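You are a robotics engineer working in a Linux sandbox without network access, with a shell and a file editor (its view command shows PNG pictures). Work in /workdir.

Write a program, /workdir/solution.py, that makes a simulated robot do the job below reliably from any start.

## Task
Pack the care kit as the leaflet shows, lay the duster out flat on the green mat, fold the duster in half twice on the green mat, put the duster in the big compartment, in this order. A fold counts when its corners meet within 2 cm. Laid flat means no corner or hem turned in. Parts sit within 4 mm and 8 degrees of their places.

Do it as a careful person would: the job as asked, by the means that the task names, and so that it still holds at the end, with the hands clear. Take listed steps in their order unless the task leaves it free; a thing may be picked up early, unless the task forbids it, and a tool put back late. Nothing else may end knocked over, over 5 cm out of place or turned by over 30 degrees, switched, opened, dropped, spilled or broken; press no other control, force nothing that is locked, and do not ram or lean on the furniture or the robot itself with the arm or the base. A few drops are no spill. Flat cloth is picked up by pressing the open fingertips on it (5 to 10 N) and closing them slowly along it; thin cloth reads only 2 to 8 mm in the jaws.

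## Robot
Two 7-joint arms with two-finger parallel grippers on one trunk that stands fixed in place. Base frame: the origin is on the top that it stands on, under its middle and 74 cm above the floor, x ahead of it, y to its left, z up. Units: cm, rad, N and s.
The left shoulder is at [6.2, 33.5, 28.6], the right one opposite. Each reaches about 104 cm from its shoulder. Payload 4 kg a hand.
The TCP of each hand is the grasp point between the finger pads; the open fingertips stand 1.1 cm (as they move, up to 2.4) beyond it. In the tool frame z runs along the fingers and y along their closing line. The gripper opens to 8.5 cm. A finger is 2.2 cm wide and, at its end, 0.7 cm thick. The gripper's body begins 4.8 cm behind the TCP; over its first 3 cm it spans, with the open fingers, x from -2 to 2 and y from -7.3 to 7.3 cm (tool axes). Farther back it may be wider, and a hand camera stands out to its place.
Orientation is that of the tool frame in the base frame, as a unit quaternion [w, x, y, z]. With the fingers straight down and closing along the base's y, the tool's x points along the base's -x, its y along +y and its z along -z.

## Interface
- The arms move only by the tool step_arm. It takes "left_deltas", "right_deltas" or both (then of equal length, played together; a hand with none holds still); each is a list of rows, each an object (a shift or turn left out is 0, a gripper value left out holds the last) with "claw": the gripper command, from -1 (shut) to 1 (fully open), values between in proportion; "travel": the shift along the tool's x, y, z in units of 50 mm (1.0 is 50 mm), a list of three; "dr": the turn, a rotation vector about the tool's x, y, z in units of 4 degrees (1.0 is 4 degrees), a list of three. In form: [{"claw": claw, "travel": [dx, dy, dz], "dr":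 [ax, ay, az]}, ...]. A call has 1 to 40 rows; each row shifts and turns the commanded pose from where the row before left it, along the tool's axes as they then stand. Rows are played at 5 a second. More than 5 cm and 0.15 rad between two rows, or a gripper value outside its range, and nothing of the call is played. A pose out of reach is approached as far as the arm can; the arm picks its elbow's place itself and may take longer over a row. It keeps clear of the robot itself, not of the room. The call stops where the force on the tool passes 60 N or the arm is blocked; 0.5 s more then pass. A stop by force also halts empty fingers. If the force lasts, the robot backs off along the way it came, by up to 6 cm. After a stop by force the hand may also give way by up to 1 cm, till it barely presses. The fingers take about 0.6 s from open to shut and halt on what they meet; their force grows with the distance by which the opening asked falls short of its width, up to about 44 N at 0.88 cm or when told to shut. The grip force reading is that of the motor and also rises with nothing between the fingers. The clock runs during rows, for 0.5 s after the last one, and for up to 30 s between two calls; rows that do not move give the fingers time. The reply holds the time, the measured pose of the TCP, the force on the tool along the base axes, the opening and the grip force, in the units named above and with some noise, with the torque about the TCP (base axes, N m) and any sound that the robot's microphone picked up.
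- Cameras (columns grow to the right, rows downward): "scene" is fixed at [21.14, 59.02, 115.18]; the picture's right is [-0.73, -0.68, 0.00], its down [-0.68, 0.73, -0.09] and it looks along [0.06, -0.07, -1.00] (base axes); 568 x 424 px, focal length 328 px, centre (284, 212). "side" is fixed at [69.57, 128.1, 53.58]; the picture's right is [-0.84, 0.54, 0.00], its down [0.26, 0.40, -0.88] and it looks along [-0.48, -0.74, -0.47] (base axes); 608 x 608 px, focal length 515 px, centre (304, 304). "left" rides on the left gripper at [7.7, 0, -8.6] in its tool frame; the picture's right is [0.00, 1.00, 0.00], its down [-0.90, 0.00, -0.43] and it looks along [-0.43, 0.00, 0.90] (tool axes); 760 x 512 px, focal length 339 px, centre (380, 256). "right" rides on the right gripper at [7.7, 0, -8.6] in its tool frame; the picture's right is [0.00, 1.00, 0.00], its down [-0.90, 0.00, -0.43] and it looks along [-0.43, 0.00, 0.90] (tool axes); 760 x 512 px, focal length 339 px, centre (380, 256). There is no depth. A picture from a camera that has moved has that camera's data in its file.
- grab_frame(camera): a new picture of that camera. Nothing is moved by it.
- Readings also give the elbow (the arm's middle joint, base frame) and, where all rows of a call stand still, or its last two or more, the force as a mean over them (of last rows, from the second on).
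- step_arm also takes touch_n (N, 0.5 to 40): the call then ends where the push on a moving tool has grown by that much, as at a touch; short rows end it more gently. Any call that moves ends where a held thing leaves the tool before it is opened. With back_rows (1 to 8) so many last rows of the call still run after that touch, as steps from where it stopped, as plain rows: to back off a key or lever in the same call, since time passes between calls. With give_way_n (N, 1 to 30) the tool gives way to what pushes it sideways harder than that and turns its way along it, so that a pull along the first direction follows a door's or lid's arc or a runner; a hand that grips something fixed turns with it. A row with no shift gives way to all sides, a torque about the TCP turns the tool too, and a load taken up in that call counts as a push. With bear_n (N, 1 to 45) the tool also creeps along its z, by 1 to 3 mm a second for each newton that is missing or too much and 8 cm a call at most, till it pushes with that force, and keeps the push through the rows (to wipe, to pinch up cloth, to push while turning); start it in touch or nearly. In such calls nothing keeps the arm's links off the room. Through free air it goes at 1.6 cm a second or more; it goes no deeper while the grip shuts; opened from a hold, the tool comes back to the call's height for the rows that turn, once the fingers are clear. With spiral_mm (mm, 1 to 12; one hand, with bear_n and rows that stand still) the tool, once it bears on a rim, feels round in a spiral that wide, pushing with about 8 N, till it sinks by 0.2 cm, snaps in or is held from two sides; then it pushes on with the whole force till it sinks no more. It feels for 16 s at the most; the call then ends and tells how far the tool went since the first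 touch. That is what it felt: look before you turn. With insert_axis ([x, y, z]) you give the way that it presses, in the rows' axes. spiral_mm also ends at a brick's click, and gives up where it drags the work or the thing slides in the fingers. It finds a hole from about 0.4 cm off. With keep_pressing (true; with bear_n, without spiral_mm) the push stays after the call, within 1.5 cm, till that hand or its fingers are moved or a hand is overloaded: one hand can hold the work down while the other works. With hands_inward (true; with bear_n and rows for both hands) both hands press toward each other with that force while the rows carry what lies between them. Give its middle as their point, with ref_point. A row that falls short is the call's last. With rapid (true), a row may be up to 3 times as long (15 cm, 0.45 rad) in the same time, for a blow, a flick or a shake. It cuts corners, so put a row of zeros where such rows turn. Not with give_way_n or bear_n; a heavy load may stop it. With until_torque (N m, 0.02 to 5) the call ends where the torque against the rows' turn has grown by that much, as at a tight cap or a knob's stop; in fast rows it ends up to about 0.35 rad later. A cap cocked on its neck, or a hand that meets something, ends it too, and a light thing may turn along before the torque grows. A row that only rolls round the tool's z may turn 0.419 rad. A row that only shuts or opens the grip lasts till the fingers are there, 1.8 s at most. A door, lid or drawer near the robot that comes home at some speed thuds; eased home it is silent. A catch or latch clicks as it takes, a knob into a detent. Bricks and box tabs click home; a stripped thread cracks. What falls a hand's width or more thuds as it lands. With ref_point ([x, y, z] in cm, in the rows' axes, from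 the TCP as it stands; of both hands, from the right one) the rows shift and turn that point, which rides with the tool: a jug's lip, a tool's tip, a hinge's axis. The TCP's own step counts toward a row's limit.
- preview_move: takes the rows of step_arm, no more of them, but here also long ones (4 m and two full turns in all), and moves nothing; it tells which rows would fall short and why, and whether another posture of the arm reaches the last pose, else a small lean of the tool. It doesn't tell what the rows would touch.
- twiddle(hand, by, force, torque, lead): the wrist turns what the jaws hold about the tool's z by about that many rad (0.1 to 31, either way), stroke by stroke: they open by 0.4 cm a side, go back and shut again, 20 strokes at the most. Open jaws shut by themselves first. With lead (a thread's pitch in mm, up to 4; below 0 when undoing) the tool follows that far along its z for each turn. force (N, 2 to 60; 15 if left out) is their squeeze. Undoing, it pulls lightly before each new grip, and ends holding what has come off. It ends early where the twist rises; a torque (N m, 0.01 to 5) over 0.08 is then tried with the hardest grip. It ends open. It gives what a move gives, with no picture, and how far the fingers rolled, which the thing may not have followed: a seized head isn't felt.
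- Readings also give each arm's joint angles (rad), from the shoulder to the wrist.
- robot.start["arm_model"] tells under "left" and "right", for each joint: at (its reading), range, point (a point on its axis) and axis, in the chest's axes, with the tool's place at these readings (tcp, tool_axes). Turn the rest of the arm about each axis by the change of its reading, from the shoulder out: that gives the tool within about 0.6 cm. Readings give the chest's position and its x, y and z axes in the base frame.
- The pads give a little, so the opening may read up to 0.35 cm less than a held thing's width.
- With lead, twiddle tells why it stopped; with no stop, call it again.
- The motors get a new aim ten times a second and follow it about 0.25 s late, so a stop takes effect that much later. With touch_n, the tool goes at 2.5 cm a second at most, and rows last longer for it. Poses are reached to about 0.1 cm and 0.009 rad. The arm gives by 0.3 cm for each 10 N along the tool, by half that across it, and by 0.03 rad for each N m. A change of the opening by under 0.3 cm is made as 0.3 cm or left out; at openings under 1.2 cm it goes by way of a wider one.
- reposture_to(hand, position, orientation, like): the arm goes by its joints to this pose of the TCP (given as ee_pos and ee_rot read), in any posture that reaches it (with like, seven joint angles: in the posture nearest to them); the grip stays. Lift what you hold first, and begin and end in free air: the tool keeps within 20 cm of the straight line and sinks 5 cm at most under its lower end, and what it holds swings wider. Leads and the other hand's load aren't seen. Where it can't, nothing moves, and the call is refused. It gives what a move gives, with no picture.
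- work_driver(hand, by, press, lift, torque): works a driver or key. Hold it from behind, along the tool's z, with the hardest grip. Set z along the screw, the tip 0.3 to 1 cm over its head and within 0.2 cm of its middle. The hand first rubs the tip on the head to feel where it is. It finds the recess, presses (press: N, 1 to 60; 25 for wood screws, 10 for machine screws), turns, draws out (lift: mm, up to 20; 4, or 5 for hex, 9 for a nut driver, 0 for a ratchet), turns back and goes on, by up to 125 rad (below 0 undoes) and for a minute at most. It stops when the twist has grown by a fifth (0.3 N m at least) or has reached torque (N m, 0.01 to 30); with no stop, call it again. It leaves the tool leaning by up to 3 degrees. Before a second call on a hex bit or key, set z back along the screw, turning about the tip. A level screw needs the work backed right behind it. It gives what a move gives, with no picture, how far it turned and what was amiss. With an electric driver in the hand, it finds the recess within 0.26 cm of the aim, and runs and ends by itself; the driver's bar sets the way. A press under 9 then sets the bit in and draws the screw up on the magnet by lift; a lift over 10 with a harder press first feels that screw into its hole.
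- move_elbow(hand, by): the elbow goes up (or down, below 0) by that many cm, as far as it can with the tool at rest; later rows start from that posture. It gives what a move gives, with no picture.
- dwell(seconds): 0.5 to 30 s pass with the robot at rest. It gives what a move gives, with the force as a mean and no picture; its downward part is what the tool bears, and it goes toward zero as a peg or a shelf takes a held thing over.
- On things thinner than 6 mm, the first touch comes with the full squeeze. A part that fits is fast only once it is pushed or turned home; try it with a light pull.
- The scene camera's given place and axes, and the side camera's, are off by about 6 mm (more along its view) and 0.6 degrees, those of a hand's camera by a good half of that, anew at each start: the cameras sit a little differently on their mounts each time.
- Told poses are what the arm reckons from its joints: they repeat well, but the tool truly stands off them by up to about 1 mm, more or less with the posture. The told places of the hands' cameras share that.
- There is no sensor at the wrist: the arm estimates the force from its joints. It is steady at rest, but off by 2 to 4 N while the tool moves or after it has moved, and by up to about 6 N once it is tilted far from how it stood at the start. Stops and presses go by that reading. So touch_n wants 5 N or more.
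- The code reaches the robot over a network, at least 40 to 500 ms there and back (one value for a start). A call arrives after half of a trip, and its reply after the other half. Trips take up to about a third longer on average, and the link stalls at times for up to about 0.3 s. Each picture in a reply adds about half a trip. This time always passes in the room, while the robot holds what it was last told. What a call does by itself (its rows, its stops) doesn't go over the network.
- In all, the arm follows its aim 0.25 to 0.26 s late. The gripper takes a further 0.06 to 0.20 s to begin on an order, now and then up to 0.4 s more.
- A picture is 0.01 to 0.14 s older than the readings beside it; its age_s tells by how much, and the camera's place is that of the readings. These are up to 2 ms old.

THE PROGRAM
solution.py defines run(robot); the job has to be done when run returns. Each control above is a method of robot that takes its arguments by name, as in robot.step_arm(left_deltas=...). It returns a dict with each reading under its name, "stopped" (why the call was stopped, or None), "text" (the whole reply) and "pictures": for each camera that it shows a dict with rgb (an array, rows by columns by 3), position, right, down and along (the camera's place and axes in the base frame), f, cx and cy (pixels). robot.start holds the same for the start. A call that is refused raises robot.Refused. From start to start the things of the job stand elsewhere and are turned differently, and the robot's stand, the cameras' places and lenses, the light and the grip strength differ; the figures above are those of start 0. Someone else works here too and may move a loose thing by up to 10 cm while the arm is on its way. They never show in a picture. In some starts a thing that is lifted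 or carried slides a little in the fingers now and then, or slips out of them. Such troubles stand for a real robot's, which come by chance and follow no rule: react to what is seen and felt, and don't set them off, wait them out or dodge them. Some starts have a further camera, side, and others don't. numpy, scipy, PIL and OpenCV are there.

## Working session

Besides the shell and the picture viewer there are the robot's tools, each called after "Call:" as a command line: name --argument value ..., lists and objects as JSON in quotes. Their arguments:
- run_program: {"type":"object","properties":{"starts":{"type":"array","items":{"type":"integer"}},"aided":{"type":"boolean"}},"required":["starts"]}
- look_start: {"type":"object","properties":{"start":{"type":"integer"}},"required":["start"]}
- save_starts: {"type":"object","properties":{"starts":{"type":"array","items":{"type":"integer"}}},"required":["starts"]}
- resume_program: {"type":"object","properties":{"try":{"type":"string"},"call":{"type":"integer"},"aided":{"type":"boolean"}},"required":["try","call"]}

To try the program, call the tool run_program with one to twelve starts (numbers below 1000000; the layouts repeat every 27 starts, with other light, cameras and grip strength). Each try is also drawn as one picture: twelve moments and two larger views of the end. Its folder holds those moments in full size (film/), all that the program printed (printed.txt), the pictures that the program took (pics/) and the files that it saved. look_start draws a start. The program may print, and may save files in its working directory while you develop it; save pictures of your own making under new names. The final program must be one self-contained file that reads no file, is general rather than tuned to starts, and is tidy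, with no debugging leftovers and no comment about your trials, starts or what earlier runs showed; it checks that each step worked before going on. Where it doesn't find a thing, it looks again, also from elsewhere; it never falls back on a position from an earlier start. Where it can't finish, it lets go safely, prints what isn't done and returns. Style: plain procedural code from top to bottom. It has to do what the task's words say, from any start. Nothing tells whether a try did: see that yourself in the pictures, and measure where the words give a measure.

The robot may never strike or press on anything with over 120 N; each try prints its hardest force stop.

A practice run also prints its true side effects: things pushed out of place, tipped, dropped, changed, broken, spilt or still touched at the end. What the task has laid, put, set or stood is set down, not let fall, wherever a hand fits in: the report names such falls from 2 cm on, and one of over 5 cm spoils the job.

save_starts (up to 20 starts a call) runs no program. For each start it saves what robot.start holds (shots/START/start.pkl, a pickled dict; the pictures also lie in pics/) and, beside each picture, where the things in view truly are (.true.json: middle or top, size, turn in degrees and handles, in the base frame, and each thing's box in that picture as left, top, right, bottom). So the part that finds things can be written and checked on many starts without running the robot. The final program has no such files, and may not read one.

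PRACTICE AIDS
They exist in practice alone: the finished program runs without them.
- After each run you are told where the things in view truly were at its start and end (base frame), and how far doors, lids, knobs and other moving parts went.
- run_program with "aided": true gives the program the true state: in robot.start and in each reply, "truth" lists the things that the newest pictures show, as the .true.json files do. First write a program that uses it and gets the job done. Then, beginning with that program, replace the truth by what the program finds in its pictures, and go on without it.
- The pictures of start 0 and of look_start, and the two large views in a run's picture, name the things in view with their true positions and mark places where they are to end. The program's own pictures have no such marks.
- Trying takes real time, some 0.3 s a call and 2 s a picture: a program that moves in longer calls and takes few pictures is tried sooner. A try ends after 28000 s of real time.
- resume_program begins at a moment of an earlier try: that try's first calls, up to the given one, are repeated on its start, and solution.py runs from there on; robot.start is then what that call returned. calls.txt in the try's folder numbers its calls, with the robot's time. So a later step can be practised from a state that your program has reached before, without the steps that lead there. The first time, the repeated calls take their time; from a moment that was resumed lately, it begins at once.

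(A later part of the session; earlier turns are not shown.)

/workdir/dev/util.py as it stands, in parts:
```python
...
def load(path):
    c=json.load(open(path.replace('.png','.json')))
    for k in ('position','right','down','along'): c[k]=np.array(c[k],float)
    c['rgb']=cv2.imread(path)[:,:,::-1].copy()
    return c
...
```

```bash
cd /workdir; cat src/pack.py dev/common.py dev/e16.py dev/e8.py dev/sum.py
```

```text
# ---------------------------------------------------------------- packing
CLEAR_Z, MAT_Z, MAT_HALF = 10.5, 0.2, 17.9


def fly(goal, hand="left", **options):
    """Takes the hand to the pose over everything on the table."""
    now = S["aim"][hand]
    return glide({hand: [raised(now, max(0, CLEAR_Z + 2.5 - now[2])), goal]}, step=4.9, **options)


def view_from(xy, z, yaw):
    fly(pose(xy, z, yaw))
    return picture()


def find_case():
    """Finds the case and, from its pockets seen from three sides, the error of the left camera's mount."""
    for shift, yaw in (((10, 31), 0), ((28, 38), -np.pi / 2), ((5, 52), -np.pi / 2), ((30, 15), -np.pi)):
        views = [view_from(S["shoulder"]["left"][:2] + shift, 28, yaw)]
        case = search_case(views[0])
        if case is not None:
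            middle = case[:2, 3]
            views += [view_from(middle + (-8, 15), 25, -np.pi / 2), view_from(middle + (6, 10), 21, -np.pi)]
            case, error, share = fit_case(views, case, calibrate=True)
            log("CASE", case[:2, 3], bearing(case[:, 0]) * 57.3, error[:3], error[3:] * 57.3, share, S["match"])  # DEV
            if share > 0.5:
                S["mount"]["left"], S["case"] = error, case
                return [mounted(view, error) for view in views]
    raise Unfinished("the case was not found")


def case_in(views):
    """Corrects the case's place by the views. Tells whether it is still about where it was."""
    case, _, share = fit_case(views, S["case"])
    log("case", share, (case - S["case"])[:2, 3])  # DEV
    if share > 0.2:
        S["case"] = case
    return share > 0.2


def note_parts(views, fallen=None):
    """Notes where the unpacked parts are. The slide comes last, as the dark ends of the others look like its bore."""
    for name in sorted(PARTS, key=lambda name: name == "steel slide"):
        place = None if name in S["packed"] else search_part(name, views, name == fallen)
        if place is not None:
            S["parts"][name] = place
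            log("found", name, S["share"], off_truth(name, place))  # DEV


def look_for(name, spots):
    """Looks at these spots, then all around the case, each time from three sides, until the part is seen."""
    S["parts"].pop(name, None)
    for spot in spots + [S["case"][:2, 3] + shift for shift in ((-5, 18), (0, 0), (14, 16), (-18, 12), (2, -22))]:
        views = [view_from(spot - 7 * heading(yaw), 23, yaw) for yaw in (-0.8, -2.3, -3.7)]
        note_parts(views, name)
        if name in S["parts"]:
            return
    raise Unfinished(f"the {name} was not found")


def obstacles(but):
    """Points on the case's walls and on the other parts."""
    walls = np.vstack([border((0, 0), CASE_SIZE - 0.4, RIM_Z, 160), np.linspace((DIVIDER_X, -10, RIM_Z), (DIVIDER_X, 10, RIM_Z), 30)])
    points = [carried(S["case"], walls)]
    for name, place in S["parts"].items():
        if name != but:
            points += [carried(place, border(middle, size, z)) for _, middle, size, *heights in PARTS[name]["solids"] for z in heights]
    return np.vstack(points)


def ground_at(point):
    """The height of what lies under the point: the tray, the big compartment's floor or the table."""
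    x, y, _ = carried(np.linalg.inv(S["case"]), point)
    return 0 if np.any(np.abs([x, y]) > CASE_SIZE / 2) else TRAY_Z if x < DIVIDER_X else FLOOR_Z


def room_for(p, gap, points):
    """The least distance between the points and the gripper that comes down to this pose."""
    x, y, z = np.abs(carried(np.linalg.inv(tool_place(p)), points) - [0, 0, 50]).T
    height = z - 50 + fingertips(gap)
    across = x - np.interp(height, [3, 4, 9, 10], [1.1, 2, 2, 4.3])
    along = y - np.interp(height, [0, 3, 5.5, 8], [gap / 2 + 0.8, gap / 2 + 1.5, gap / 2 + 3.6, gap / 8 + 6.2])
    return np.max([across, along, -height], axis=0).min()


def tips_at(point, yaw, lean, gap):
    """The pose with the middle of the fingertips at the point, leaned so that both tips are equally high."""
    p = pose(point, point[2], yaw, lean * heading(yaw))
    p[:3] -= fingertips(gap) * axes(p)[:, 2]
    return p


def yaw_on(place, hold):
    """The hand's yaw for the hold on a part at this place."""
    return bearing(place[:2, :2] @ heading(hold[1] + np.pi / 2)) - np.pi / 2


def plan_grasp(name, place, goal, holds, ways):
    """The best of the holds on the part, the pose for taking it and the hand's yaw at the goal."""
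    points, best = obstacles(name), (np.inf,)
    for rank, hold in enumerate(holds):
        own, width = yaw_on(place, hold), hold[2]
        tips = carried(place, hold[0])
        tips[2] = max(tips[2] - 0.6 * (not upright(place)), ground_at(tips) + 0.3)
        for lean, yaw in itertools.product((0, 0.08, -0.08, 0.16, -0.16, 0.3, -0.3), own + np.arange(-3, 2) * np.pi if ways else np.arange(-5.5, 1.2, 0.1)):
            if 8 * abs(lean) > best[0]:
                break
            turns = yaw_on(goal, hold) - own + np.arange(-4, 5) * 2 * np.pi / ways if ways else np.array([-np.pi / 2 - yaw])
            grasp = tips_at(tips, yaw, lean, width)
            ends = [tips_at(carried(goal, hold[0]), yaw + turn, lean, width) for turn in turns]
            hard = strain("left", np.array(ends + [grasp, raised(grasp, 9)]), S["aim"]["right"])
            k = np.argmin(hard[:-2] + 0.1 * np.abs(turns))
            toward_leaflet = max(0, S["case"][0, 3] - tips[0] - 14) / 10 * (1 + np.cos(yaw - 0.6))
            cost = (hard[k] + hard[-2] + 0.3 * hard[-1] + 8 * abs(lean) + 0.1 * abs(turns[k]) + toward_leaflet + 0.5 * rank
                    + 5 * max(0, 1.0 - room_for(grasp, width + 1.2, points)))
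            if cost < best[0]:
                best = cost, hold, grasp, ends[k][3]
    log("grasp", name, best, room_for(best[2], best[1][2] + 1.2, points))  # DEV
    return best[1:]


def seize(name, hold):
    """Shuts the fingers on the part. Returns its place in the tool's frame, or None if they hold nothing of its width."""
    grip(["left"], hold[2] - 0.8)
    log("gripped", name, opening("left"), S["reply"]["left_gripper_force"], force("left"))  # DEV
    inside = np.linalg.inv(tool_place(measured("left"))) @ S["parts"][name]
    inside[1, 3] -= carried(inside, hold[0])[1]
    return inside if abs(opening("left") - hold[2] + 0.05) < 0.4 else None


def take(name, goal, holds, ways):
    """Grips the part after a close look. Returns the hold, its place in the tool's frame and the yaw for the goal, or None."""
    hold, grasp, _ = plan_grasp(name, S["parts"][name], goal, holds, ways)
    fly(raised(grasp, CLEAR_Z + 2.3 - grasp[2]), gap=8.5)
    view = picture()
    place = fit_part(name, S["parts"][name], [view], [0.5, 0.5, 0, 0, 0, 0.1 * bool(ways)])[0]
    log("close look", name, likeness(name, place, [view]), off_truth(name, place))  # DEV
    if likeness(name, place, [view]) < 0.3:
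        return None
    S["parts"][name] = place
    hold, grasp, yaw = plan_grasp(name, place, goal, holds, ways)
    if not (move({"left": [raised(grasp, CLEAR_Z + 2.3 - grasp[2])]}, gap=hold[2] + 1.2) and move({"left": [grasp]}, touch_n=9)):
        return None
    inside = seize(name, hold)
    return None if inside is None else (hold, inside, yaw)


def pose_for(place, inside, yaw):
    """The hand's pose, at about this yaw, that has the held part at the place."""
    tool = place @ np.linalg.inv(inside)
    return pose_of(tool[:3, 3], tool[:3, :3], yaw)


def carry(name, inside, goal):
    """Carries the held part, no higher than needed, to over the goal pose. Tells whether it got there."""
    now, points = S["aim"]["left"], obstacles(name)
    near = distance.cdist(points[:, :2], np.linspace(now[:2], goal[:2], 30)).min(1)
    height = max(RIM_Z, np.max(points[:, 2] - np.interp(near, [5, 9, 10, 11], [0, 4, 4, 10]))) + 1.0
    return glide({"left": [raised(p, max(0, height - lowest(name, tool_place(p) @ inside))) for p in (now, goal)]}, step=3)


def holding(hold):
    return "left the tool" not in (S["reply"]["stopped"] or "") and abs(opening("left") - hold[2]) < 0.5


def set_on_mat(name, inside, goal):
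    """Lowers the held part at the goal pose until it touches the mat."""
    goal = raised(goal, MAT_Z - lowest(name, tool_place(goal) @ inside))
    if carry(name, inside, goal):
        move({"left": [raised(goal, 1.2)]}, touch_n=9)
        move({"left": [raised(goal, -0.3)]}, step=0.3, touch_n=6)


def release():
    """Opens the fingers a little, draws them off along themselves and lifts the hand."""
    grip(["left"], min(8.5, opening("left") + 0.9))
    back = S["aim"]["left"].copy()
    back[:3] -= 4 * axes(back)[:, 2]
    move({"left": [back, raised(back, max(0, CLEAR_Z + 2.5 - back[2]))]})
    grip(["left"], 8.5)


def in_hand(name, inside, view):
    """The held part's place in the tool's frame as the view shows it, also when it has slid; None if it is not seen there."""
    tool, turn = tool_place(measured("left")), 0.03 * bool(PARTS[name]["ways"])
    S["inside"] = inside  # DEV
    held, match = fit_part(name, tool @ inside, [view], [0.1, 0.1, 0, 0, 0, turn])
    slid, better = fit_part(name, tool @ inside, [view], [0.3, 0.3, 0.3, 0.1, 0.1, turn], 18)
    log("hover", name, match, better, off_truth(name, tool @ inside), off_truth(name, held), off_truth(name, slid))  # DEV
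    return None if max(match, better) < 0.25 else np.linalg.inv(tool) @ (slid if better > match + 0.2 else held)


def way_in(name, hold, inside, yaw):
    """The hand's poses from over the pocket down into it. The winder goes in with its knob first."""
    part, pocket = PARTS[name], pocket_place(name)
    own = bearing((axes(pose((0, 0), 0, yaw)) @ inside[:3, :3])[:, 0])
    seat = flat_place(pocket[:2, 3], FLOOR_Z, own + (wrap(bearing(pocket[:, 0]) - own, 2 * np.pi / part["ways"]) if part["ways"] else 0))
    way = [pose_for(seat @ place_of([shift, 0, z, 0, tilt, 0]), inside, yaw) for shift, z, tilt in part.get("entry", [(0, 1.7, 0)]) + [(0, -0.05, 0)]]
    return [raised(p, max(0, hold[3] - carried(tool_place(p), [(x, 0, fingertips(hold[2])) for x in (-1.1, 1.1)])[:, 2].min())) for p in way]


def insert(name, hold, inside, yaw):
    """Takes the held part to its pocket and lowers it in. Tells whether it sank; if it will not, it is set on the mat."""
    for _ in range(3):
        hover = raised(way_in(name, hold, inside, yaw)[-1], 2.3)
        if np.linalg.norm((hover - S["aim"]["left"])[:2]) > 1:
            carry(name, inside, hover)
        if holding(hold):
            move({"left": [hover]}, touch_n=9)
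        if not holding(hold):
            return False
        view = picture()
        seen = in_hand(name, inside, view)
        if seen is None:
            break
        inside = seen
        if not case_in([view]):
            find_case()
            continue
        way = way_in(name, hold, inside, yaw)
        move({"left": way[:1]})
        move({"left": way[1:]}, step=0.3, touch_n=6)
        log("down", name, measured("left")[:3] - way[-1][:3], force("left"))  # DEV
        if way[-1][2] + 0.4 < measured("left")[2] < way[0][2] and holding(hold):
            S["reply"] = S["robot"].step_arm(left_deltas=[{}] * 3, bear_n=8, spiral_mm=4, insert_axis=(-axes(S["aim"]["left"])[2]).tolist())
            S["aim"]["left"] = measured("left")
            log("spiral", name, measured("left")[:3] - way[-1][:3], force("left"))  # DEV
        if measured("left")[2] < way[-1][2] + 0.4 or not holding(hold):
            return holding(hold)
    set_on_mat(name, inside, pose(work_spot(), 0, yaw, hover[4:]))
    return False


def work_spot():
    return S["mat"] + (8, 5)


def stand_up(name):
    """One step with a part that has fallen over: it is laid on the free mat or, once there, turned a quarter toward upright."""
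    part, place = PARTS[name], S["parts"][name]
    point, angle, width, least = min(part["holds"][::-1], key=lambda hold: round(abs(place[2, :2] @ heading(hold[1] + np.pi / 2))))
    angle += np.pi * (place[:2, 2] @ heading(yaw_on(place, (point, angle))) < 0)
    hold = (point[0], point[1], 0.4 * part["height"]), angle, width, least
    tips, yaw, quarters = carried(place, hold[0]), wrap(yaw_on(place, hold)), 1 + (place[2, 2] < -0.7)

    def on_mat(quarters):
        tipped = flat_place(work_spot(), 2, -np.pi / 2) @ place_of([0, 0, 0, 0, quarters * np.pi / 2, 0])
        return tipped @ flat_place((0, 0), 0, -angle) @ flat_place(np.negative(point), -hold[0][2], 0)

    if np.linalg.norm(tips[:2] - work_spot()) > 6 or abs(yaw + np.pi / 2) > 0.6:
        held = take(name, on_mat(quarters), [hold], 1)
        if held:
            set_on_mat(name, held[1], pose_for(on_mat(quarters), *held[1:]))
        return
    grasp = tips_at(np.r_[tips[:2], max(tips[2], MAT_Z + 1.1)], yaw, -1.05, width)
    fly(raised(grasp, CLEAR_Z), gap=width + 1.6)
    raise_elbows()
    inside = seize(name, hold) if move({"left": [grasp]}, touch_n=9) else None
    if inside is not None:
        set_on_mat(name, inside, pose_for(on_mat(quarters - 1), inside, yaw))


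def sits(name):
    """Looks at the part's pocket from two sides and tells whether the part sits in it."""
    part, spot, yaw = PARTS[name], pocket_place(name)[:2, 3], S["aim"]["left"][3]
    views = [view_from(spot + shift, CLEAR_Z + 2.5, yaw) for shift in ((0, 0), (12, 0) - 4 * heading(yaw))]
    case_in(views)
    pocket = pocket_place(name)
    place = fit_part(name, pocket, views, [0.1, 0.1, 0.2, 0.05, 0.05, 0.03 * bool(part["ways"])])[0]
    off = np.linalg.norm(middle_of(name, place) - middle_of(name, pocket))
    log("sits", name, likeness(name, place, views), off, np.degrees(np.arccos(min(1, place[2, 2]))), off_truth(name, pocket))  # DEV
    return likeness(name, place, views) > 0.4 and off < 0.35 and place[2, 2] > np.cos(np.radians(7))


def pack(name):
    part, spots = PARTS[name], []
    for attempt in range(9):
        if attempt or name not in S["parts"]:
            look_for(name, spots)
        place = S["parts"][name]
        if np.linalg.norm((place - pocket_place(name))[:3, 3]) < 0.6 and sits(name):
            return
        raise_elbows()
        held = take(name, pocket_place(name), part["holds"], part["ways"]) if upright(place) else stand_up(name)
        sank = held and insert(name, *held)
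        spots = [S["aim"]["left"][:2]]
        release()
        if sank and sits(name):
            return
    raise Unfinished(f"the {name} is not in its pocket")


def pack_kit():
    S.update(parts={}, packed=[])
    note_parts(find_case())
    for name in PARTS:
        pack(name)
        S["parts"][name] = pocket_place(name)
        S["packed"].append(name)

import time
T0=time.time(); TR={}
def fmt(a):
    if isinstance(a,dict): return "{"+", ".join(f"{k}: {fmt(v)}" for k,v in a.items())+"}"
    if isinstance(a,(list,tuple,np.ndarray)): return "["+" ".join(fmt(v) for v in a)+"]"
    if isinstance(a,(float,np.floating)): return f"{a:.2f}"
    return str(a)
def log(*a):
    with open("log.txt","a") as f: f.write(f"[{S.get('calls',0)} t{S['reply'].get('clock',0):.0f} r{time.time()-T0:.0f}] "+" ".join(fmt(x) for x in a)+"\n")
def truth(name):
    return TR.get(name)
def dus(tag=""):
    d=truth("duster")
    if d: log("DUSTER",tag, d["own_corners"], d["lies_open"], "top", d["top_z"])
    return d
class Counted:
    def __init__(s,r): s.r=r; s.start=r.start; s.Refused=r.Refused; TR.update({t['name']:t for t in r.start.get('truth',[])})
    def __getattr__(s,n):
        f=getattr(s.r,n)
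        def g(*a,**k):
            S["calls"]=S.get("calls",0)+1
            r=f(*a,**k)
            for t in r.get("truth",[]): TR[t["name"]]=t
            return r
        return g
def snap(cam):
    return S["robot"].grab_frame(camera=cam)["pictures"][cam]
def show(name,ring,tips=(),chosen=None):
    import pickle
    S["nshow"]=S.get("nshow",0)+1; log("ROUND",S["nshow"],name)
    corner=np.array([0,S["mat"][1]-46]); c=0.2
    a,b=[from_above(v,v["img"],corner,(48,68),0.4,c) for v in S["last views"]]
    im=np.clip(np.nan_to_num(np.where(np.isnan(a),b,a),nan=.3)*190,0,255).astype(np.uint8)[:,:,::-1].copy()
    f=lambda p:tuple(int(round(x)) for x in ((np.array(p[:2])-corner)/c)[::-1])
    d=truth("duster")
    if ring is not None: cv2.polylines(im,[np.int32([f(p) for p in ring])],True,(255,255,255),1)
    if d:
        for i,p in enumerate(d["own_corners"]): cv2.putText(im,str(i),(f(p)[0]-4,f(p)[1]+4),0,0.4,(255,0,0),2)
    for t in tips: cv2.line(im,f(t["at"]),f(t["at"]-2*t["way"]),(0,0,0),1)
    for h,t in (chosen or {}).items(): cv2.circle(im,f(t["at"]),8,(0,0,255) if h=="right" else (255,255,0),2)
    cv2.putText(im,f"{S['nshow']} {name} {d and d['lies_open']}",(3,235),0,0.45,(255,255,255),1)
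    cv2.imwrite(f"v{S['nshow']:02d}.png",im)
    with open("states.pkl","ab") as fh: pickle.dump(dict(n=S["nshow"],name=name,ring=ring,truth=d,chosen=chosen,k=S.get("nkeep"),left_at=S.get("creased"),call=S.get("calls")),fh)
def layout(robot):
    xs=[(1.6,77.1),(-5.5,83.9),(-3.2,95.6),(2.7,84.4),(12.6,87.4),(5.5,88.9),(30.4,88.5),(3.8,83.5),(13.5,88.6),(-13.5,83.5),(39.5,96.8),(9.3,88.3),(-8.9,90.9),(27.9,90.8),(12.9,91.8),(14.9,93.3),(21.3,96.2),(-9.0,88.7),(22.6,87.5),(16.6,86.4),(26.5,93.3),(6.6,95.7),(2.7,75.5),(14.5,95.4),(10.0,87.7),(40.3,96.0),(21.8,96.0)]
    return int(np.argmin(np.linalg.norm(np.array(xs)-truth("cleaner bottle")["centre"][:2],axis=1)))
def remarks():
    return " | ".join(t for t in S["reply"]["text"].split("\n") if t.split(":")[0] not in S["robot"].start and "joints allow" not in t)[:400]
def off_truth(name,place):
    t=truth(name)
    if t is None or place is None: return None
    return middle_of(name,place)-t["centre"], round(wrap(np.degrees(bearing(place[:,0]))-t["yaw"],90),1) if PARTS[name]["ways"] else "", "tilt %d/%s"%(np.degrees(np.arccos(min(1,place[2,2]))),t.get("tilt"))
def keep(shot,hand):
    import pickle,inspect
    S["nkeep"]=S.get("nkeep",0)+1
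    d={k:v for k,v in shot.items() if k!="rgb"}
    d.update(png=cv2.imencode(".png",shot["rgb"])[1],hand=hand,tool=tool_place(measured(hand)),gap=opening(hand),truth=dict(TR),mount=dict(S["mount"]),white=dict(S["white"]),case=S.get("case"),parts=dict(S.get("parts",{})),by=[f.function for f in inspect.stack()[2:5]],inside=S.get("inside"),mat=S.get("mat"),edge=S.get("edge"))
    pickle.dump(d,open(f"k{S['nkeep']:03d}.pkl","wb"))
def trace(x):
    import pickle
    with open("trace.pkl","ab") as f: pickle.dump((S.get("calls"),x),f)
def true_corners(): return np.array(truth("duster")["own_corners"])
def rel(tag):
    if truth("duster"): c=true_corners(); log("HOLD",tag,{h:(opening(h),np.sort(np.linalg.norm(c-tips_of(measured(h)),axis=1))[:2]) for h in HANDS})
def seen(ring,folds,taken):
    d=truth("duster")
    if d:
        c=true_corners(); log("SEEN",folds,int(taken),"open",d["lies_open"],"top",d["top_z"],"dist",distance.pdist(c[:,:2]),"z",c[:,2],"mid",c.mean(0)[:2]-S["mat"],c)
    if S["reply"]["clock"]>S.get("limit",1e9): show("end",ring); raise Unfinished("dev limit")
RNG=np.random.default_rng()
def run(robot):
    begin(Counted(robot)); S["limit"]=480
    S["v"]=dict(slack=RNG.choice([0.7,1.5]),d2=RNG.choice([3.3,4.0]),back=2.0); log("VARIANT",S["v"])
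    try:
        park("right"); find_case(); find_mat(); duster_job(); log("DONE")
    except Unfinished as e: print(e); log("FAIL",e)
def sabotage(name, tilt, xy, z):
    """drops the part on purpose"""
    part=PARTS[name]
    hold,inside,yaw=take(name,pocket_place(name),part["holds"][-1:],part["ways"])
    g=pose(S["case"][:2,3]+xy,z,-np.pi/2,tilt*heading(-np.pi/2))
    carry(name,inside,g); grip(["left"],8.5); S["robot"].dwell(seconds=1)
    spots=[S["aim"]["left"][:2]]; release()
    log("DROPPED",name,truth(name))
    look_for(name,spots)
def run(robot):
    begin(Counted(robot))
    S["mat"]=np.array(truth("green mat")["top"][:2]); L=layout(robot)
    raise_elbows()
    try:
        tests={0:[("steel slide",.6,(8,14),8),("string wax stick",.6,(6,0),8)],4:[("lemon oil bottle",.6,(-9,2),9),("fret eraser",.9,(6,0),7)],
               7:[("cleaner bottle",.6,(6,12),9),("steel slide",.6,(6,0),8)]}.get(L)
        if tests:
            S.update(parts={}, packed=[]); note_parts(find_case())
            for t in tests:
                try:
                    sabotage(*t); pack(t[0]); S["parts"][t[0]]=pocket_place(t[0]); S["packed"].append(t[0])
                except Unfinished as e: print(e)
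        else: pack_kit()
    except Unfinished as e:
        print("Not done:", e)
    log("END")
"""sum.py RUN: one line per round"""
import sys,glob,re
num=lambda s:[float(x) for x in re.findall(r'-?\d+\.\d+',s)]
for d in sorted(glob.glob(f'/workdir/runs/{sys.argv[1]}_*')):
    if len(sys.argv)>2 and d.split('start')[1] not in sys.argv[2:]: continue
    print('==',d.split('/')[-1],end=' '); line=''
    for l in open(d+'/log.txt'):
        b=l.split('] ',1)[1].strip()
        if b.startswith('VARIANT'): print(b[8:])
        elif b.startswith('SEEN'):
            n=num(b); print(line+' -> %.2f'%n[0]+(' z'+','.join('%.1f'%x for x in n[8:12]) if n[0]>.93 or b[5]!='0' else '')+(' d'+','.join('%.1f'%x for x in n[2:8]) if b[5]!='0' else ''),end=''); line='\n'; op=n[0]; fo=b[5]
        elif b.startswith('shape?'):
            n=num(b)
            if op>.93 or fo!='0': print(' | a%.2f %.2f s'%(n[2],n[3])+','.join('%.1f'%x for x in n[4:8])+' b'+','.join('%.1f'%x for x in n[8:12]),end='')
        elif b.startswith('ROUND'): line+=b[6:]
        elif b.startswith('HOLD'):
            n=num(b); line+=' ['+' '.join('%.2f@%.1f'%(n[k],n[k+1]) for k in (0,3) if n[k]<2.5)+']'
        elif b.startswith('SHORT') and 'touch' not in b.lower() and 'grown' not in b: line+=' SHORT'
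        elif b.startswith('stretched'): n=num(b); line+=' span%.1f>%.1f'%(n[0],n[2])
        elif b.startswith('DUSTER trailed'): line+=' trail'
        elif b.startswith(('DONE','FAIL')): line+=b
    print(line)
```

View /workdir/start0/pics/000_scene.png

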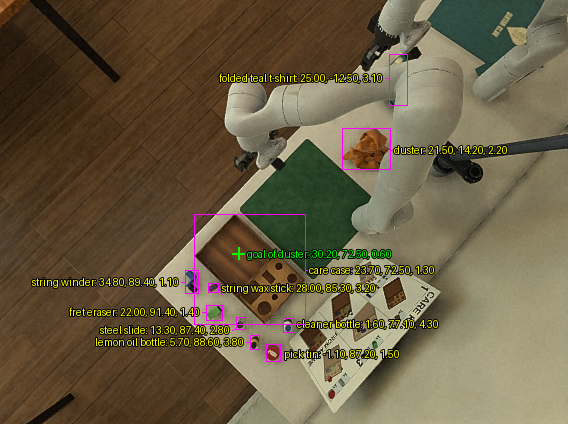

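```bash
cd /workdir; python3 dev/sum.py 031 | cut -c1-170 | head -130; ls runs | tail -20; ls runs/031_start38 | head -80 | tr '\n' ' '
```

```text
== 031_start28 {slack: 0.70, d2: 3.30, back: 2.00}
 -> 0.21
1 one [0.12@5.2] trail -> 0.30
2 pair [0.19@3.5 0.31@4.4] SHORT span18.7>25.9 -> 0.64
3 hem flip [0.19@0.9 0.15@0.3] SHORT span24.3>25.7 -> 0.95 z1.1,0.1,0.3,1.8 | a0.92 0.98 s-2.2,-0.4,-0.4,-0.6 b0.1,0.6,0.8,3.2
4 hem flip [0.00@3.7 0.15@0.1] -> 0.94 z1.2,0.3,0.6,1.8 | a0.91 0.98 s-3.1,-0.4,0.1,-0.7 b0.2,1.1,0.9,3.3
5 pair flip [0.15@0.3 0.28@0.2] SHORT span22.9>27.6 -> 0.96 z-0.2,1.7,0.6,-2.8 | a0.87 1.00 s-2.0,-0.1,-5.0,-0.3 b1.0,0.3,0.2,0.2
6 hem flip [0.19@4.1 0.00@4.7] -> 0.89
7 hem [0.15@0.6 0.15@2.1] SHORT span23.1>26.7 -> 1.00 z0.1,1.6,0.3,1.1 | a0.97 0.99 s-0.3,-0.6,-0.6,0.0 b0.6,0.7,1.2,0.6
8 hem flip [0.15@0.2 0.15@1.2] SHORT span24.4>27.4 -> 0.99 z1.2,0.3,0.8,0.1 | a0.97 0.99 s-0.6,-0.1,-0.5,-0.1 b0.1,0.7,1.4,0.8
9 hem flip [0.00@3.1 0.31@0.6] -> 0.99 z1.3,0.3,1.3,0.1 | a0.95 0.98 s-0.7,-0.6,-0.4,-0.1 b1.7,1.6,1.3,0.8
10 pair flip [0.25@1.0 0.25@1.9] SHORT span21.9>23.3 -> 0.83
11 hem [0.25@1.8 0.84@2.4] SHORT span23.4>26.3 -> 0.88
12 hem flip SHORT [0.00@3.8 0.25@0.1] -> 0.87
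13 endFAIL dev limit
== 031_start29 {slack: 0.70, d2: 4.00, back: 2.00}
 -> 0.20
1 one [0.23@1.2] trail -> 0.42
2 pair flip [0.23@3.8 0.33@3.7] SHORT span24.1>30.5 -> 0.53
3 hem [0.29@0.3 0.33@3.1] SHORT span25.2>30.7 -> 0.54
4 pair flip [0.16@0.5 0.20@3.0] SHORT span21.9>27.6 -> 0.72
5 hem flip [0.29@1.6 0.16@0.7] SHORT span24.1>26.5 -> 0.97 z0.8,0.1,0.5,0.4 | a0.93 0.96 s-0.9,-0.3,-0.5,-0.0 b1.9,0.5,0.2,4.0
6 hem flip [0.16@1.2 0.20@1.2] SHORT span24.1>24.9 -> 0.99 z0.9,1.9,0.1,-0.4 | a0.94 1.00 s0.0,-0.3,-2.6,-0.6 b1.6,0.8,0.6,0.3
7 pair flip [0.23@0.1 0.23@1.8] SHORT span22.6>24.3 -> 0.88
8 hem flip [0.23@0.7 0.20@1.7] SHORT span24.3>26.2 -> 0.88
9 pair flip [0.20@0.1 0.29@2.6] SHORT span23.3>26.0 -> 0.81
10 hem [0.23@0.9 0.23@3.0] SHORT span23.3>26.3 -> 0.87
11 hem flip [0.23@0.7 0.16@0.8] SHORT span24.2>25.3 -> 0.98 z1.0,2.1,-0.3,2.2
12 endFAIL dev limit
== 031_start30 {slack: 0.70, d2: 3.30, back: 2.00}
 -> 0.20
1 one [0.00@6.7] -> 0.23
2 one [0.00@4.8] -> 0.23
3 one [0.24@2.4] trail -> 0.51
4 pair [0.32@3.5 0.24@1.8] SHORT span23.5>33.8 -> 0.51
5 pair flip [0.21@1.4 0.21@3.2] SHORT span22.3>25.4 -> 0.80
6 hem flip [0.24@0.3 0.21@0.6] SHORT span24.6>26.4 -> 0.98 z0.3,0.3,1.0,1.4 | a0.97 0.99 s-0.3,-0.1,-0.2,-0.6 b0.3,0.5,0.8,1.7
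7 hem flip [0.21@0.2 0.24@0.4] SHORT span24.5>25.8 -> 1.00 z2.0,1.8,0.3,0.3 | a0.98 0.99 s0.3,0.1,-0.8,-0.0 b1.1,0.7,0.9,1.5
8 hem flip [0.24@0.2 0.21@0.2] SHORT span24.2>25.9 -> 0.98 z0.3,0.3,2.3,2.1 | a0.96 0.99 s-0.5,0.0,-0.4,-1.1 b1.1,0.8,0.8,1.0
9 hem flip [0.21@0.4 0.24@0.4] SHORT span24.2>25.2 -> 1.00 z1.4,1.3,0.1,0.3 | a0.96 0.99 s-0.5,-0.2,-0.5,-0.2 b1.6,0.7,0.6,0.8
10 hem flip [0.24@0.6 0.21@0.5] SHORT span24.3>25.5 -> 1.00 z0.4,0.1,2.3,2.0 | a0.96 0.99 s-1.1,-0.3,-0.1,-0.5 b0.3,1.3,1.0,1.3
11 pair flip [0.21@0.8 0.24@1.6] SHORT span23.4>24.6 -> 0.88
12 endFAIL dev limit
== 031_start31 {slack: 0.70, d2: 3.30, back: 2.00}
 -> 0.22
1 one [0.35@1.7] trail -> 0.39
2 pair [0.95@1.3 0.15@3.9] SHORT span20.0>27.9 -> 0.79
3 hem flip SHORT [0.00@3.4 0.25@0.5] -> 0.78
4 pair flip [0.20@0.1 0.28@2.6] SHORT span22.4>23.7 -> 0.78
5 hem flip [0.25@1.7 0.15@0.4] SHORT span24.2>25.4 -> 0.98 z1.3,0.3,0.3,0.6 | a0.95 0.98 s-0.4,-1.0,-0.5,-0.3 b0.4,1.8,0.8,1.2
6 pair flip [0.28@0.2 0.15@0.9] SHORT span23.2>26.7 -> 0.99 z0.1,1.8,1.1,0.8 | a0.96 0.99 s-0.4,-0.3,-0.5,-0.9 b0.3,0.9,0.5,1.6
7 hem flip [0.15@0.8 0.25@0.8] SHORT span23.9>24.8 -> 0.99 z0.9,0.3,0.3,0.9 | a0.95 0.98 s-0.9,-0.6,-0.3,-0.3 b1.7,0.4,1.2,0.6
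8 pair flip [0.25@0.1 0.15@1.0] SHORT span23.1>25.8 -> 0.98 z0.1,1.4,0.9,1.7 | a0.95 0.99 s-0.2,-0.3,-0.7,-1.3 b0.7,2.1,0.5,1.4
9 pair flip [0.20@0.4 0.20@0.3] SHORT span32.9>38.8 -> 0.45
10 pair flip [0.25@2.3 0.20@2.8] SHORT span21.0>23.6 -> 0.35
11 hem flip [0.25@0.3 0.20@4.5] SHORT span27.1>37.5 -> 0.39
12 endFAIL dev limit
== 031_start32 {slack: 1.50, d2: 4.00, back: 2.00}
 -> 0.23
1 one [0.29@0.5] trail -> 0.41
2 pair flip [0.84@2.6 0.32@6.3] SHORT span24.3>33.3 trail -> 0.39
3 pair flip [0.36@6.8 0.36@0.6] SHORT span22.1>28.1 -> 0.43
4 pair flip [0.36@1.3 0.29@0.3] SHORT span18.4>21.3 -> 0.67
5 hem flip [0.24@0.4 0.20@0.5] SHORT span23.4>26.5 -> 0.98 z0.3,1.4,1.9,0.3 | a0.96 0.98 s-0.9,-0.1,0.0,-0.4 b0.3,1.1,0.5,1.3
6 hem flip [0.20@0.1 0.24@0.2] SHORT span24.1>26.0 -> 0.99 z1.2,0.3,0.1,1.6 | a0.97 1.00 s-0.2,-0.8,-0.6,-0.1 b1.0,0.7,0.5,0.1
7 fold1 [0.24@11.5 0.24@11.2] -> 0.51 z1.7,1.4,1.2,1.8 d1.9,30.2,28.0,28.5,26.4,2.4 | a0.98 1.00 s-0.3,-0.6,-0.3,0.8 b0.7,0.1,0.2,1.4
8 fold2 [0.24@5.5] -> 0.32 z1.7,0.4,1.1,1.7 d20.0,3.4,4.0,18.4,16.2,2.6 | a1.16 1.00 s-0.7,-1.3,1.3,7.2 b0.9,0.1,0.2,0.8 | a0.58 1.00 s-0.7,-16.2,1.3,-7.7 b0.9,0.1,0.2,0.
9 pair [0.29@2.1 0.32@8.9] SHORT span17.3>24.8 -> 0.35
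10 pair flip [0.24@0.7 0.32@5.5] SHORT span15.4>28.0 -> 0.33
11 hem [0.29@3.8 0.32@6.2] SHORT span22.4>27.3 -> 0.32
12 endFAIL dev limit
== 031_start33 {slack: 1.50, d2: 3.30, back: 2.00}
 -> 0.20
1 one [0.28@3.5] trail -> 0.46
2 hem [0.24@0.8 0.24@3.2] SHORT span22.2>24.8 -> 0.86
3 hem flip [0.24@0.3 0.00@4.2] -> 0.85
4 hem [0.24@1.6 0.24@3.4] SHORT span23.3>26.6 -> 0.85
5 hem flip [0.24@0.8 0.17@0.4] SHORT span23.9>25.1 -> 0.95 z0.7,0.8,1.7,1.5 | a0.94 1.00 s-1.2,-0.7,-1.5,-0.5 b0.1,0.6,0.8,0.9
6 hem flip [0.21@1.9 0.21@0.7] SHORT span23.7>26.7 -> 0.99 z0.3,0.4,0.3,0.3 | a0.98 0.99 s0.6,0.1,-0.6,-0.8 b1.5,0.6,1.0,0.1
7 hem flip [0.24@0.8 0.21@0.1] SHORT span24.3>25.3 -> 0.98 z2.0,1.4,0.6,1.4 | a0.96 0.99 s-0.6,-0.6,-0.5,-0.5 b0.8,1.4,0.4,1.2
8 pair flip [0.28@1.5 0.21@2.3] SHORT span23.5>26.3 -> 0.82
9 hem [0.21@2.6 0.28@2.0] SHORT span22.6>24.8 -> 0.81
10 hem flip [0.21@0.6 0.24@0.5] SHORT span24.6>25.5 -> 0.99 z1.5,0.8,1.0,1.8
11 endFAIL dev limit
== 031_start34 {slack: 0.70, d2: 4.00, back: 2.00}
 -> 0.20
1 one [0.27@2.8] trail -> 0.43
2 pair [0.33@0.7 0.27@1.2] SHORT span21.1>23.6 -> 0.90
3 hem flip [0.21@0.1 0.21@0.4] SHORT span24.1>26.9 -> 0.95 z1.5,1.4,2.3,1.3 | a0.91 0.98 s-1.2,-0.8,-0.5,-1.4 b0.3,1.1,1.9,1.1
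4 hem flip [0.24@2.1 0.21@1.6] SHORT span23.8>25.8 -> 0.98 z1.0,0.9,0.3,0.3 | a0.95 0.98 s-0.6,0.1,-0.4,-1.1 b0.3,0.6,0.7,1.4
5 hem flip [0.21@0.7 0.21@0.2] SHORT span24.9>26.8 -> 1.00 z0.4,1.6,1.8,1.3 | a0.99 0.99 s0.0,-0.4,-0.4,0.4 b0.3,0.2,1.4,1.3
6 hem flip [0.15@0.3 0.24@1.1] SHORT span25.2>28.1 -> 1.00 z0.3,0.3,0.1,1.6 | a0.95 0.97 s0.0,-0.6,-0.3,-0.2 b1.8,0.9,1.1,0.2
7 pair flip [0.27@0.2 0.24@0.5] SHORT span23.1>26.2 -> 0.88
8 hem flip [0.21@1.4 0.12@1.9] SHORT trail -> 0.62
9 pair [0.24@1.6 0.27@3.8] SHORT span23.1>32.8 trail -> 0.35
10 pair [0.27@1.9 0.27@1.8] SHORT span26.8>34.1 -> 0.65
11 pair flip [0.24@0.6 0.69@0.6] SHORT span21.8>26.0 -> 0.84
12 endFAIL dev limit
== 031_start35 {slack: 1.50, d2: 3.30, back: 2.00}
 -> 0.18
1 one [0.37@5.0] trail -> 0.24
2 pair [0.44@6.4 0.23@1.6] SHORT span15.4>25.8 -> 0.38
3 hem flip [0.21@1.7 0.28@1.4] SHORT span22.5>24.6 -> 0.76
4 hem flip [0.21@1.5 0.00@3.9] -> 0.74
5 hem flip [0.21@1.7 0.16@3.1] SHORT span23.3>25.0 -> 0.99 z0.6,1.2,0.1,1.9 | a0.94 0.99 s-0.5,-0.9,-0.4,-0.8 b2.9,0.6,0.8,0.2
6 hem flip [0.23@0.8 0.00@4.2] -> 0.97 z0.5,1.2,0.1,1.9 | a0.93 0.98 s-1.0,-0.7,-0.3,-0.9 b2.8,0.8,2.1,0.2
7 pair flip [0.23@1.4 0.21@1.9] SHORT span22.0>28.0 trail -> 0.42
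8 pair flip [0.23@4.3 0.32@3.2] SHORT span21.8>25.2 -> 0.58
9 hem flip [0.16@0.5 0.23@1.0] SHORT span24.3>25.9 -> 1.00 z0.5,1.0,0.3,0.3 | a0.96 1.00 s-0.8,-0.6,-0.4,-0.3 b1.3,0.5,1.0,0.0
10 hem flip [0.23@1.0 0.00@3.4] -> 0.98 z0.5,1.0,0.8,0.4
11 endFAIL dev limit
== 031_start37 {slack: 0.70, d2: 4.00, back: 2.00}
 -> 0.20
1 one [0.32@1.1] trail -> 0.50
2 pair [0.23@0.1 0.23@3.0] SHORT span21.3>23.7 -> 0.83
3 hem flip [0.23@0.5 0.21@0.1] SHORT span24.8>25.7 -> 0.97 z0.5,0.1,1.5,1.8 | a0.91 0.99 s-3.5,-0.4,-0.0,-0.4 b0.1,0.8,1.3,2.0
4 hem flip [0.23@0.9 0.21@1.7] SHORT span22.8>25.1 -> 0.97 z2.8,1.6,0.3,0.1 | a0.94 0.99 s-1.4,-0.6,-0.8,-0.2 b1.2,0.6,1.1,1.4
5 hem flip [0.21@0.1 0.23@1.1] SHORT span23.5>24.9 -> 0.99 z0.3,0.3,1.7,2.0 | a0.95 0.99 s-0.1,0.1,-1.2,-0.9 b2.1,0.7,0.7,0.2
6 hem flip [0.23@0.4 0.17@2.5] SHORT trail -> 0.51
7 pair [0.32@1.3 0.32@2.4] SHORT span21.4>23.3 -> 0.94 z0.1,1.5,0.3,0.1 | a0.91 0.98 s-1.7,0.2,-0.3,-2.6 b1.8,1.5,0.9,1.9
8 pair flip [0.23@0.8 0.23@0.1] SHORT span23.8>27.0 -> 0.99 z0.6,0.1,1.2,1.5 | a0.96 0.99 s-0.7,-0.1,-0.2,-0.8 b1.8,0.6,1.2,0.7
9 pair flip [0.27@0.3 0.21@0.5] SHORT span23.6>29.0 -> 0.99 z0.1,1.4,0.1,0.1 | a0.95 0.99 s-1.0,0.0,-0.6,-0.9 b0.1,1.4,0.8,1.9
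10 pair flip [0.23@1.4 0.27@1.1] SHORT span23.2>26.2 trail -> 0.44
11 pair flip [0.40@0.9 0.27@8.0] SHORT span23.9>26.7 -> 0.59
12 endFAIL dev limit
== 031_start38 {slack: 1.50, d2: 4.00, back: 2.00}
 -> 0.19
1 one [0.32@1.1] trail -> 0.37
2 pair [0.44@1.7 0.28@0.4] SHORT span26.4>31.9 -> 0.45
3 pair flip [0.28@1.1 0.28@0.8] SHORT span19.2>24.3 -> 0.68
025_start23
026_start23
027_start23
028_start23
029_start23
030_start23
031_start28
031_start29
031_start30
031_start31
031_start32
031_start33
031_start34
031_start35
031_start37
031_start38
032_start23
033_start23
034_start23
035_start23
calls.txt film film.png k001.pkl k002.pkl k003.pkl k004.pkl k005.pkl k006.pkl k007.pkl k008.pkl k009.pkl k010.pkl k011.pkl k012.pkl k013.pkl k014.pkl k015.pkl k016.pkl k017.pkl k018.pkl k019.pkl k020.pkl k021.pkl k022.pkl k023.pkl k024.pkl k025.pkl k026.pkl k027.pkl k028.pkl k029.pkl k030.pkl k031.pkl k032.pkl k033.pkl k034.pkl k035.pkl log.txt pics printed.txt solution.py states.pkl trace.pkl v01.png v02.png v03.png v04.png v05.png v06.png v07.png v08.png v09.png v10.png v11.png v12.png v13.png 
```

```bash
cd /workdir; python3 -c "
import json,glob
f=sorted(glob.glob('shots/*/pics/*scene.true.json'))[0]
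d=json.load(open(f))
print(type(d))
for t in (d if isinstance(d,list) else d.get('things',d)):
    if 'duster' in str(t)[:200]: print(t)
"; cat runs/031_start38/printed.txt | head; ls runs/031_start38/*.txt
```

```text
<class 'dict'>
{'name': 'duster', 'centre': [21.5, 14.2, 2.2], 'corners': [[26.0, 6.8, 0.5], [26.8, 22.1, 0.1], [16.3, 18.4, 1.3], [13.5, 9.9, 0.7]], 'top_z': 7.2, 'own_corners': [[13.5, 9.9, 0.7], [17.9, 16.8, 0.1], [26.8, 22.1, 0.1], [19.4, 5.5, 0.1]], 'lies_open': 0.19, 'box': [342, 128, 390, 169]}
dev limit
runs/031_start38/calls.txt
runs/031_start38/log.txt
runs/031_start38/printed.txt
```

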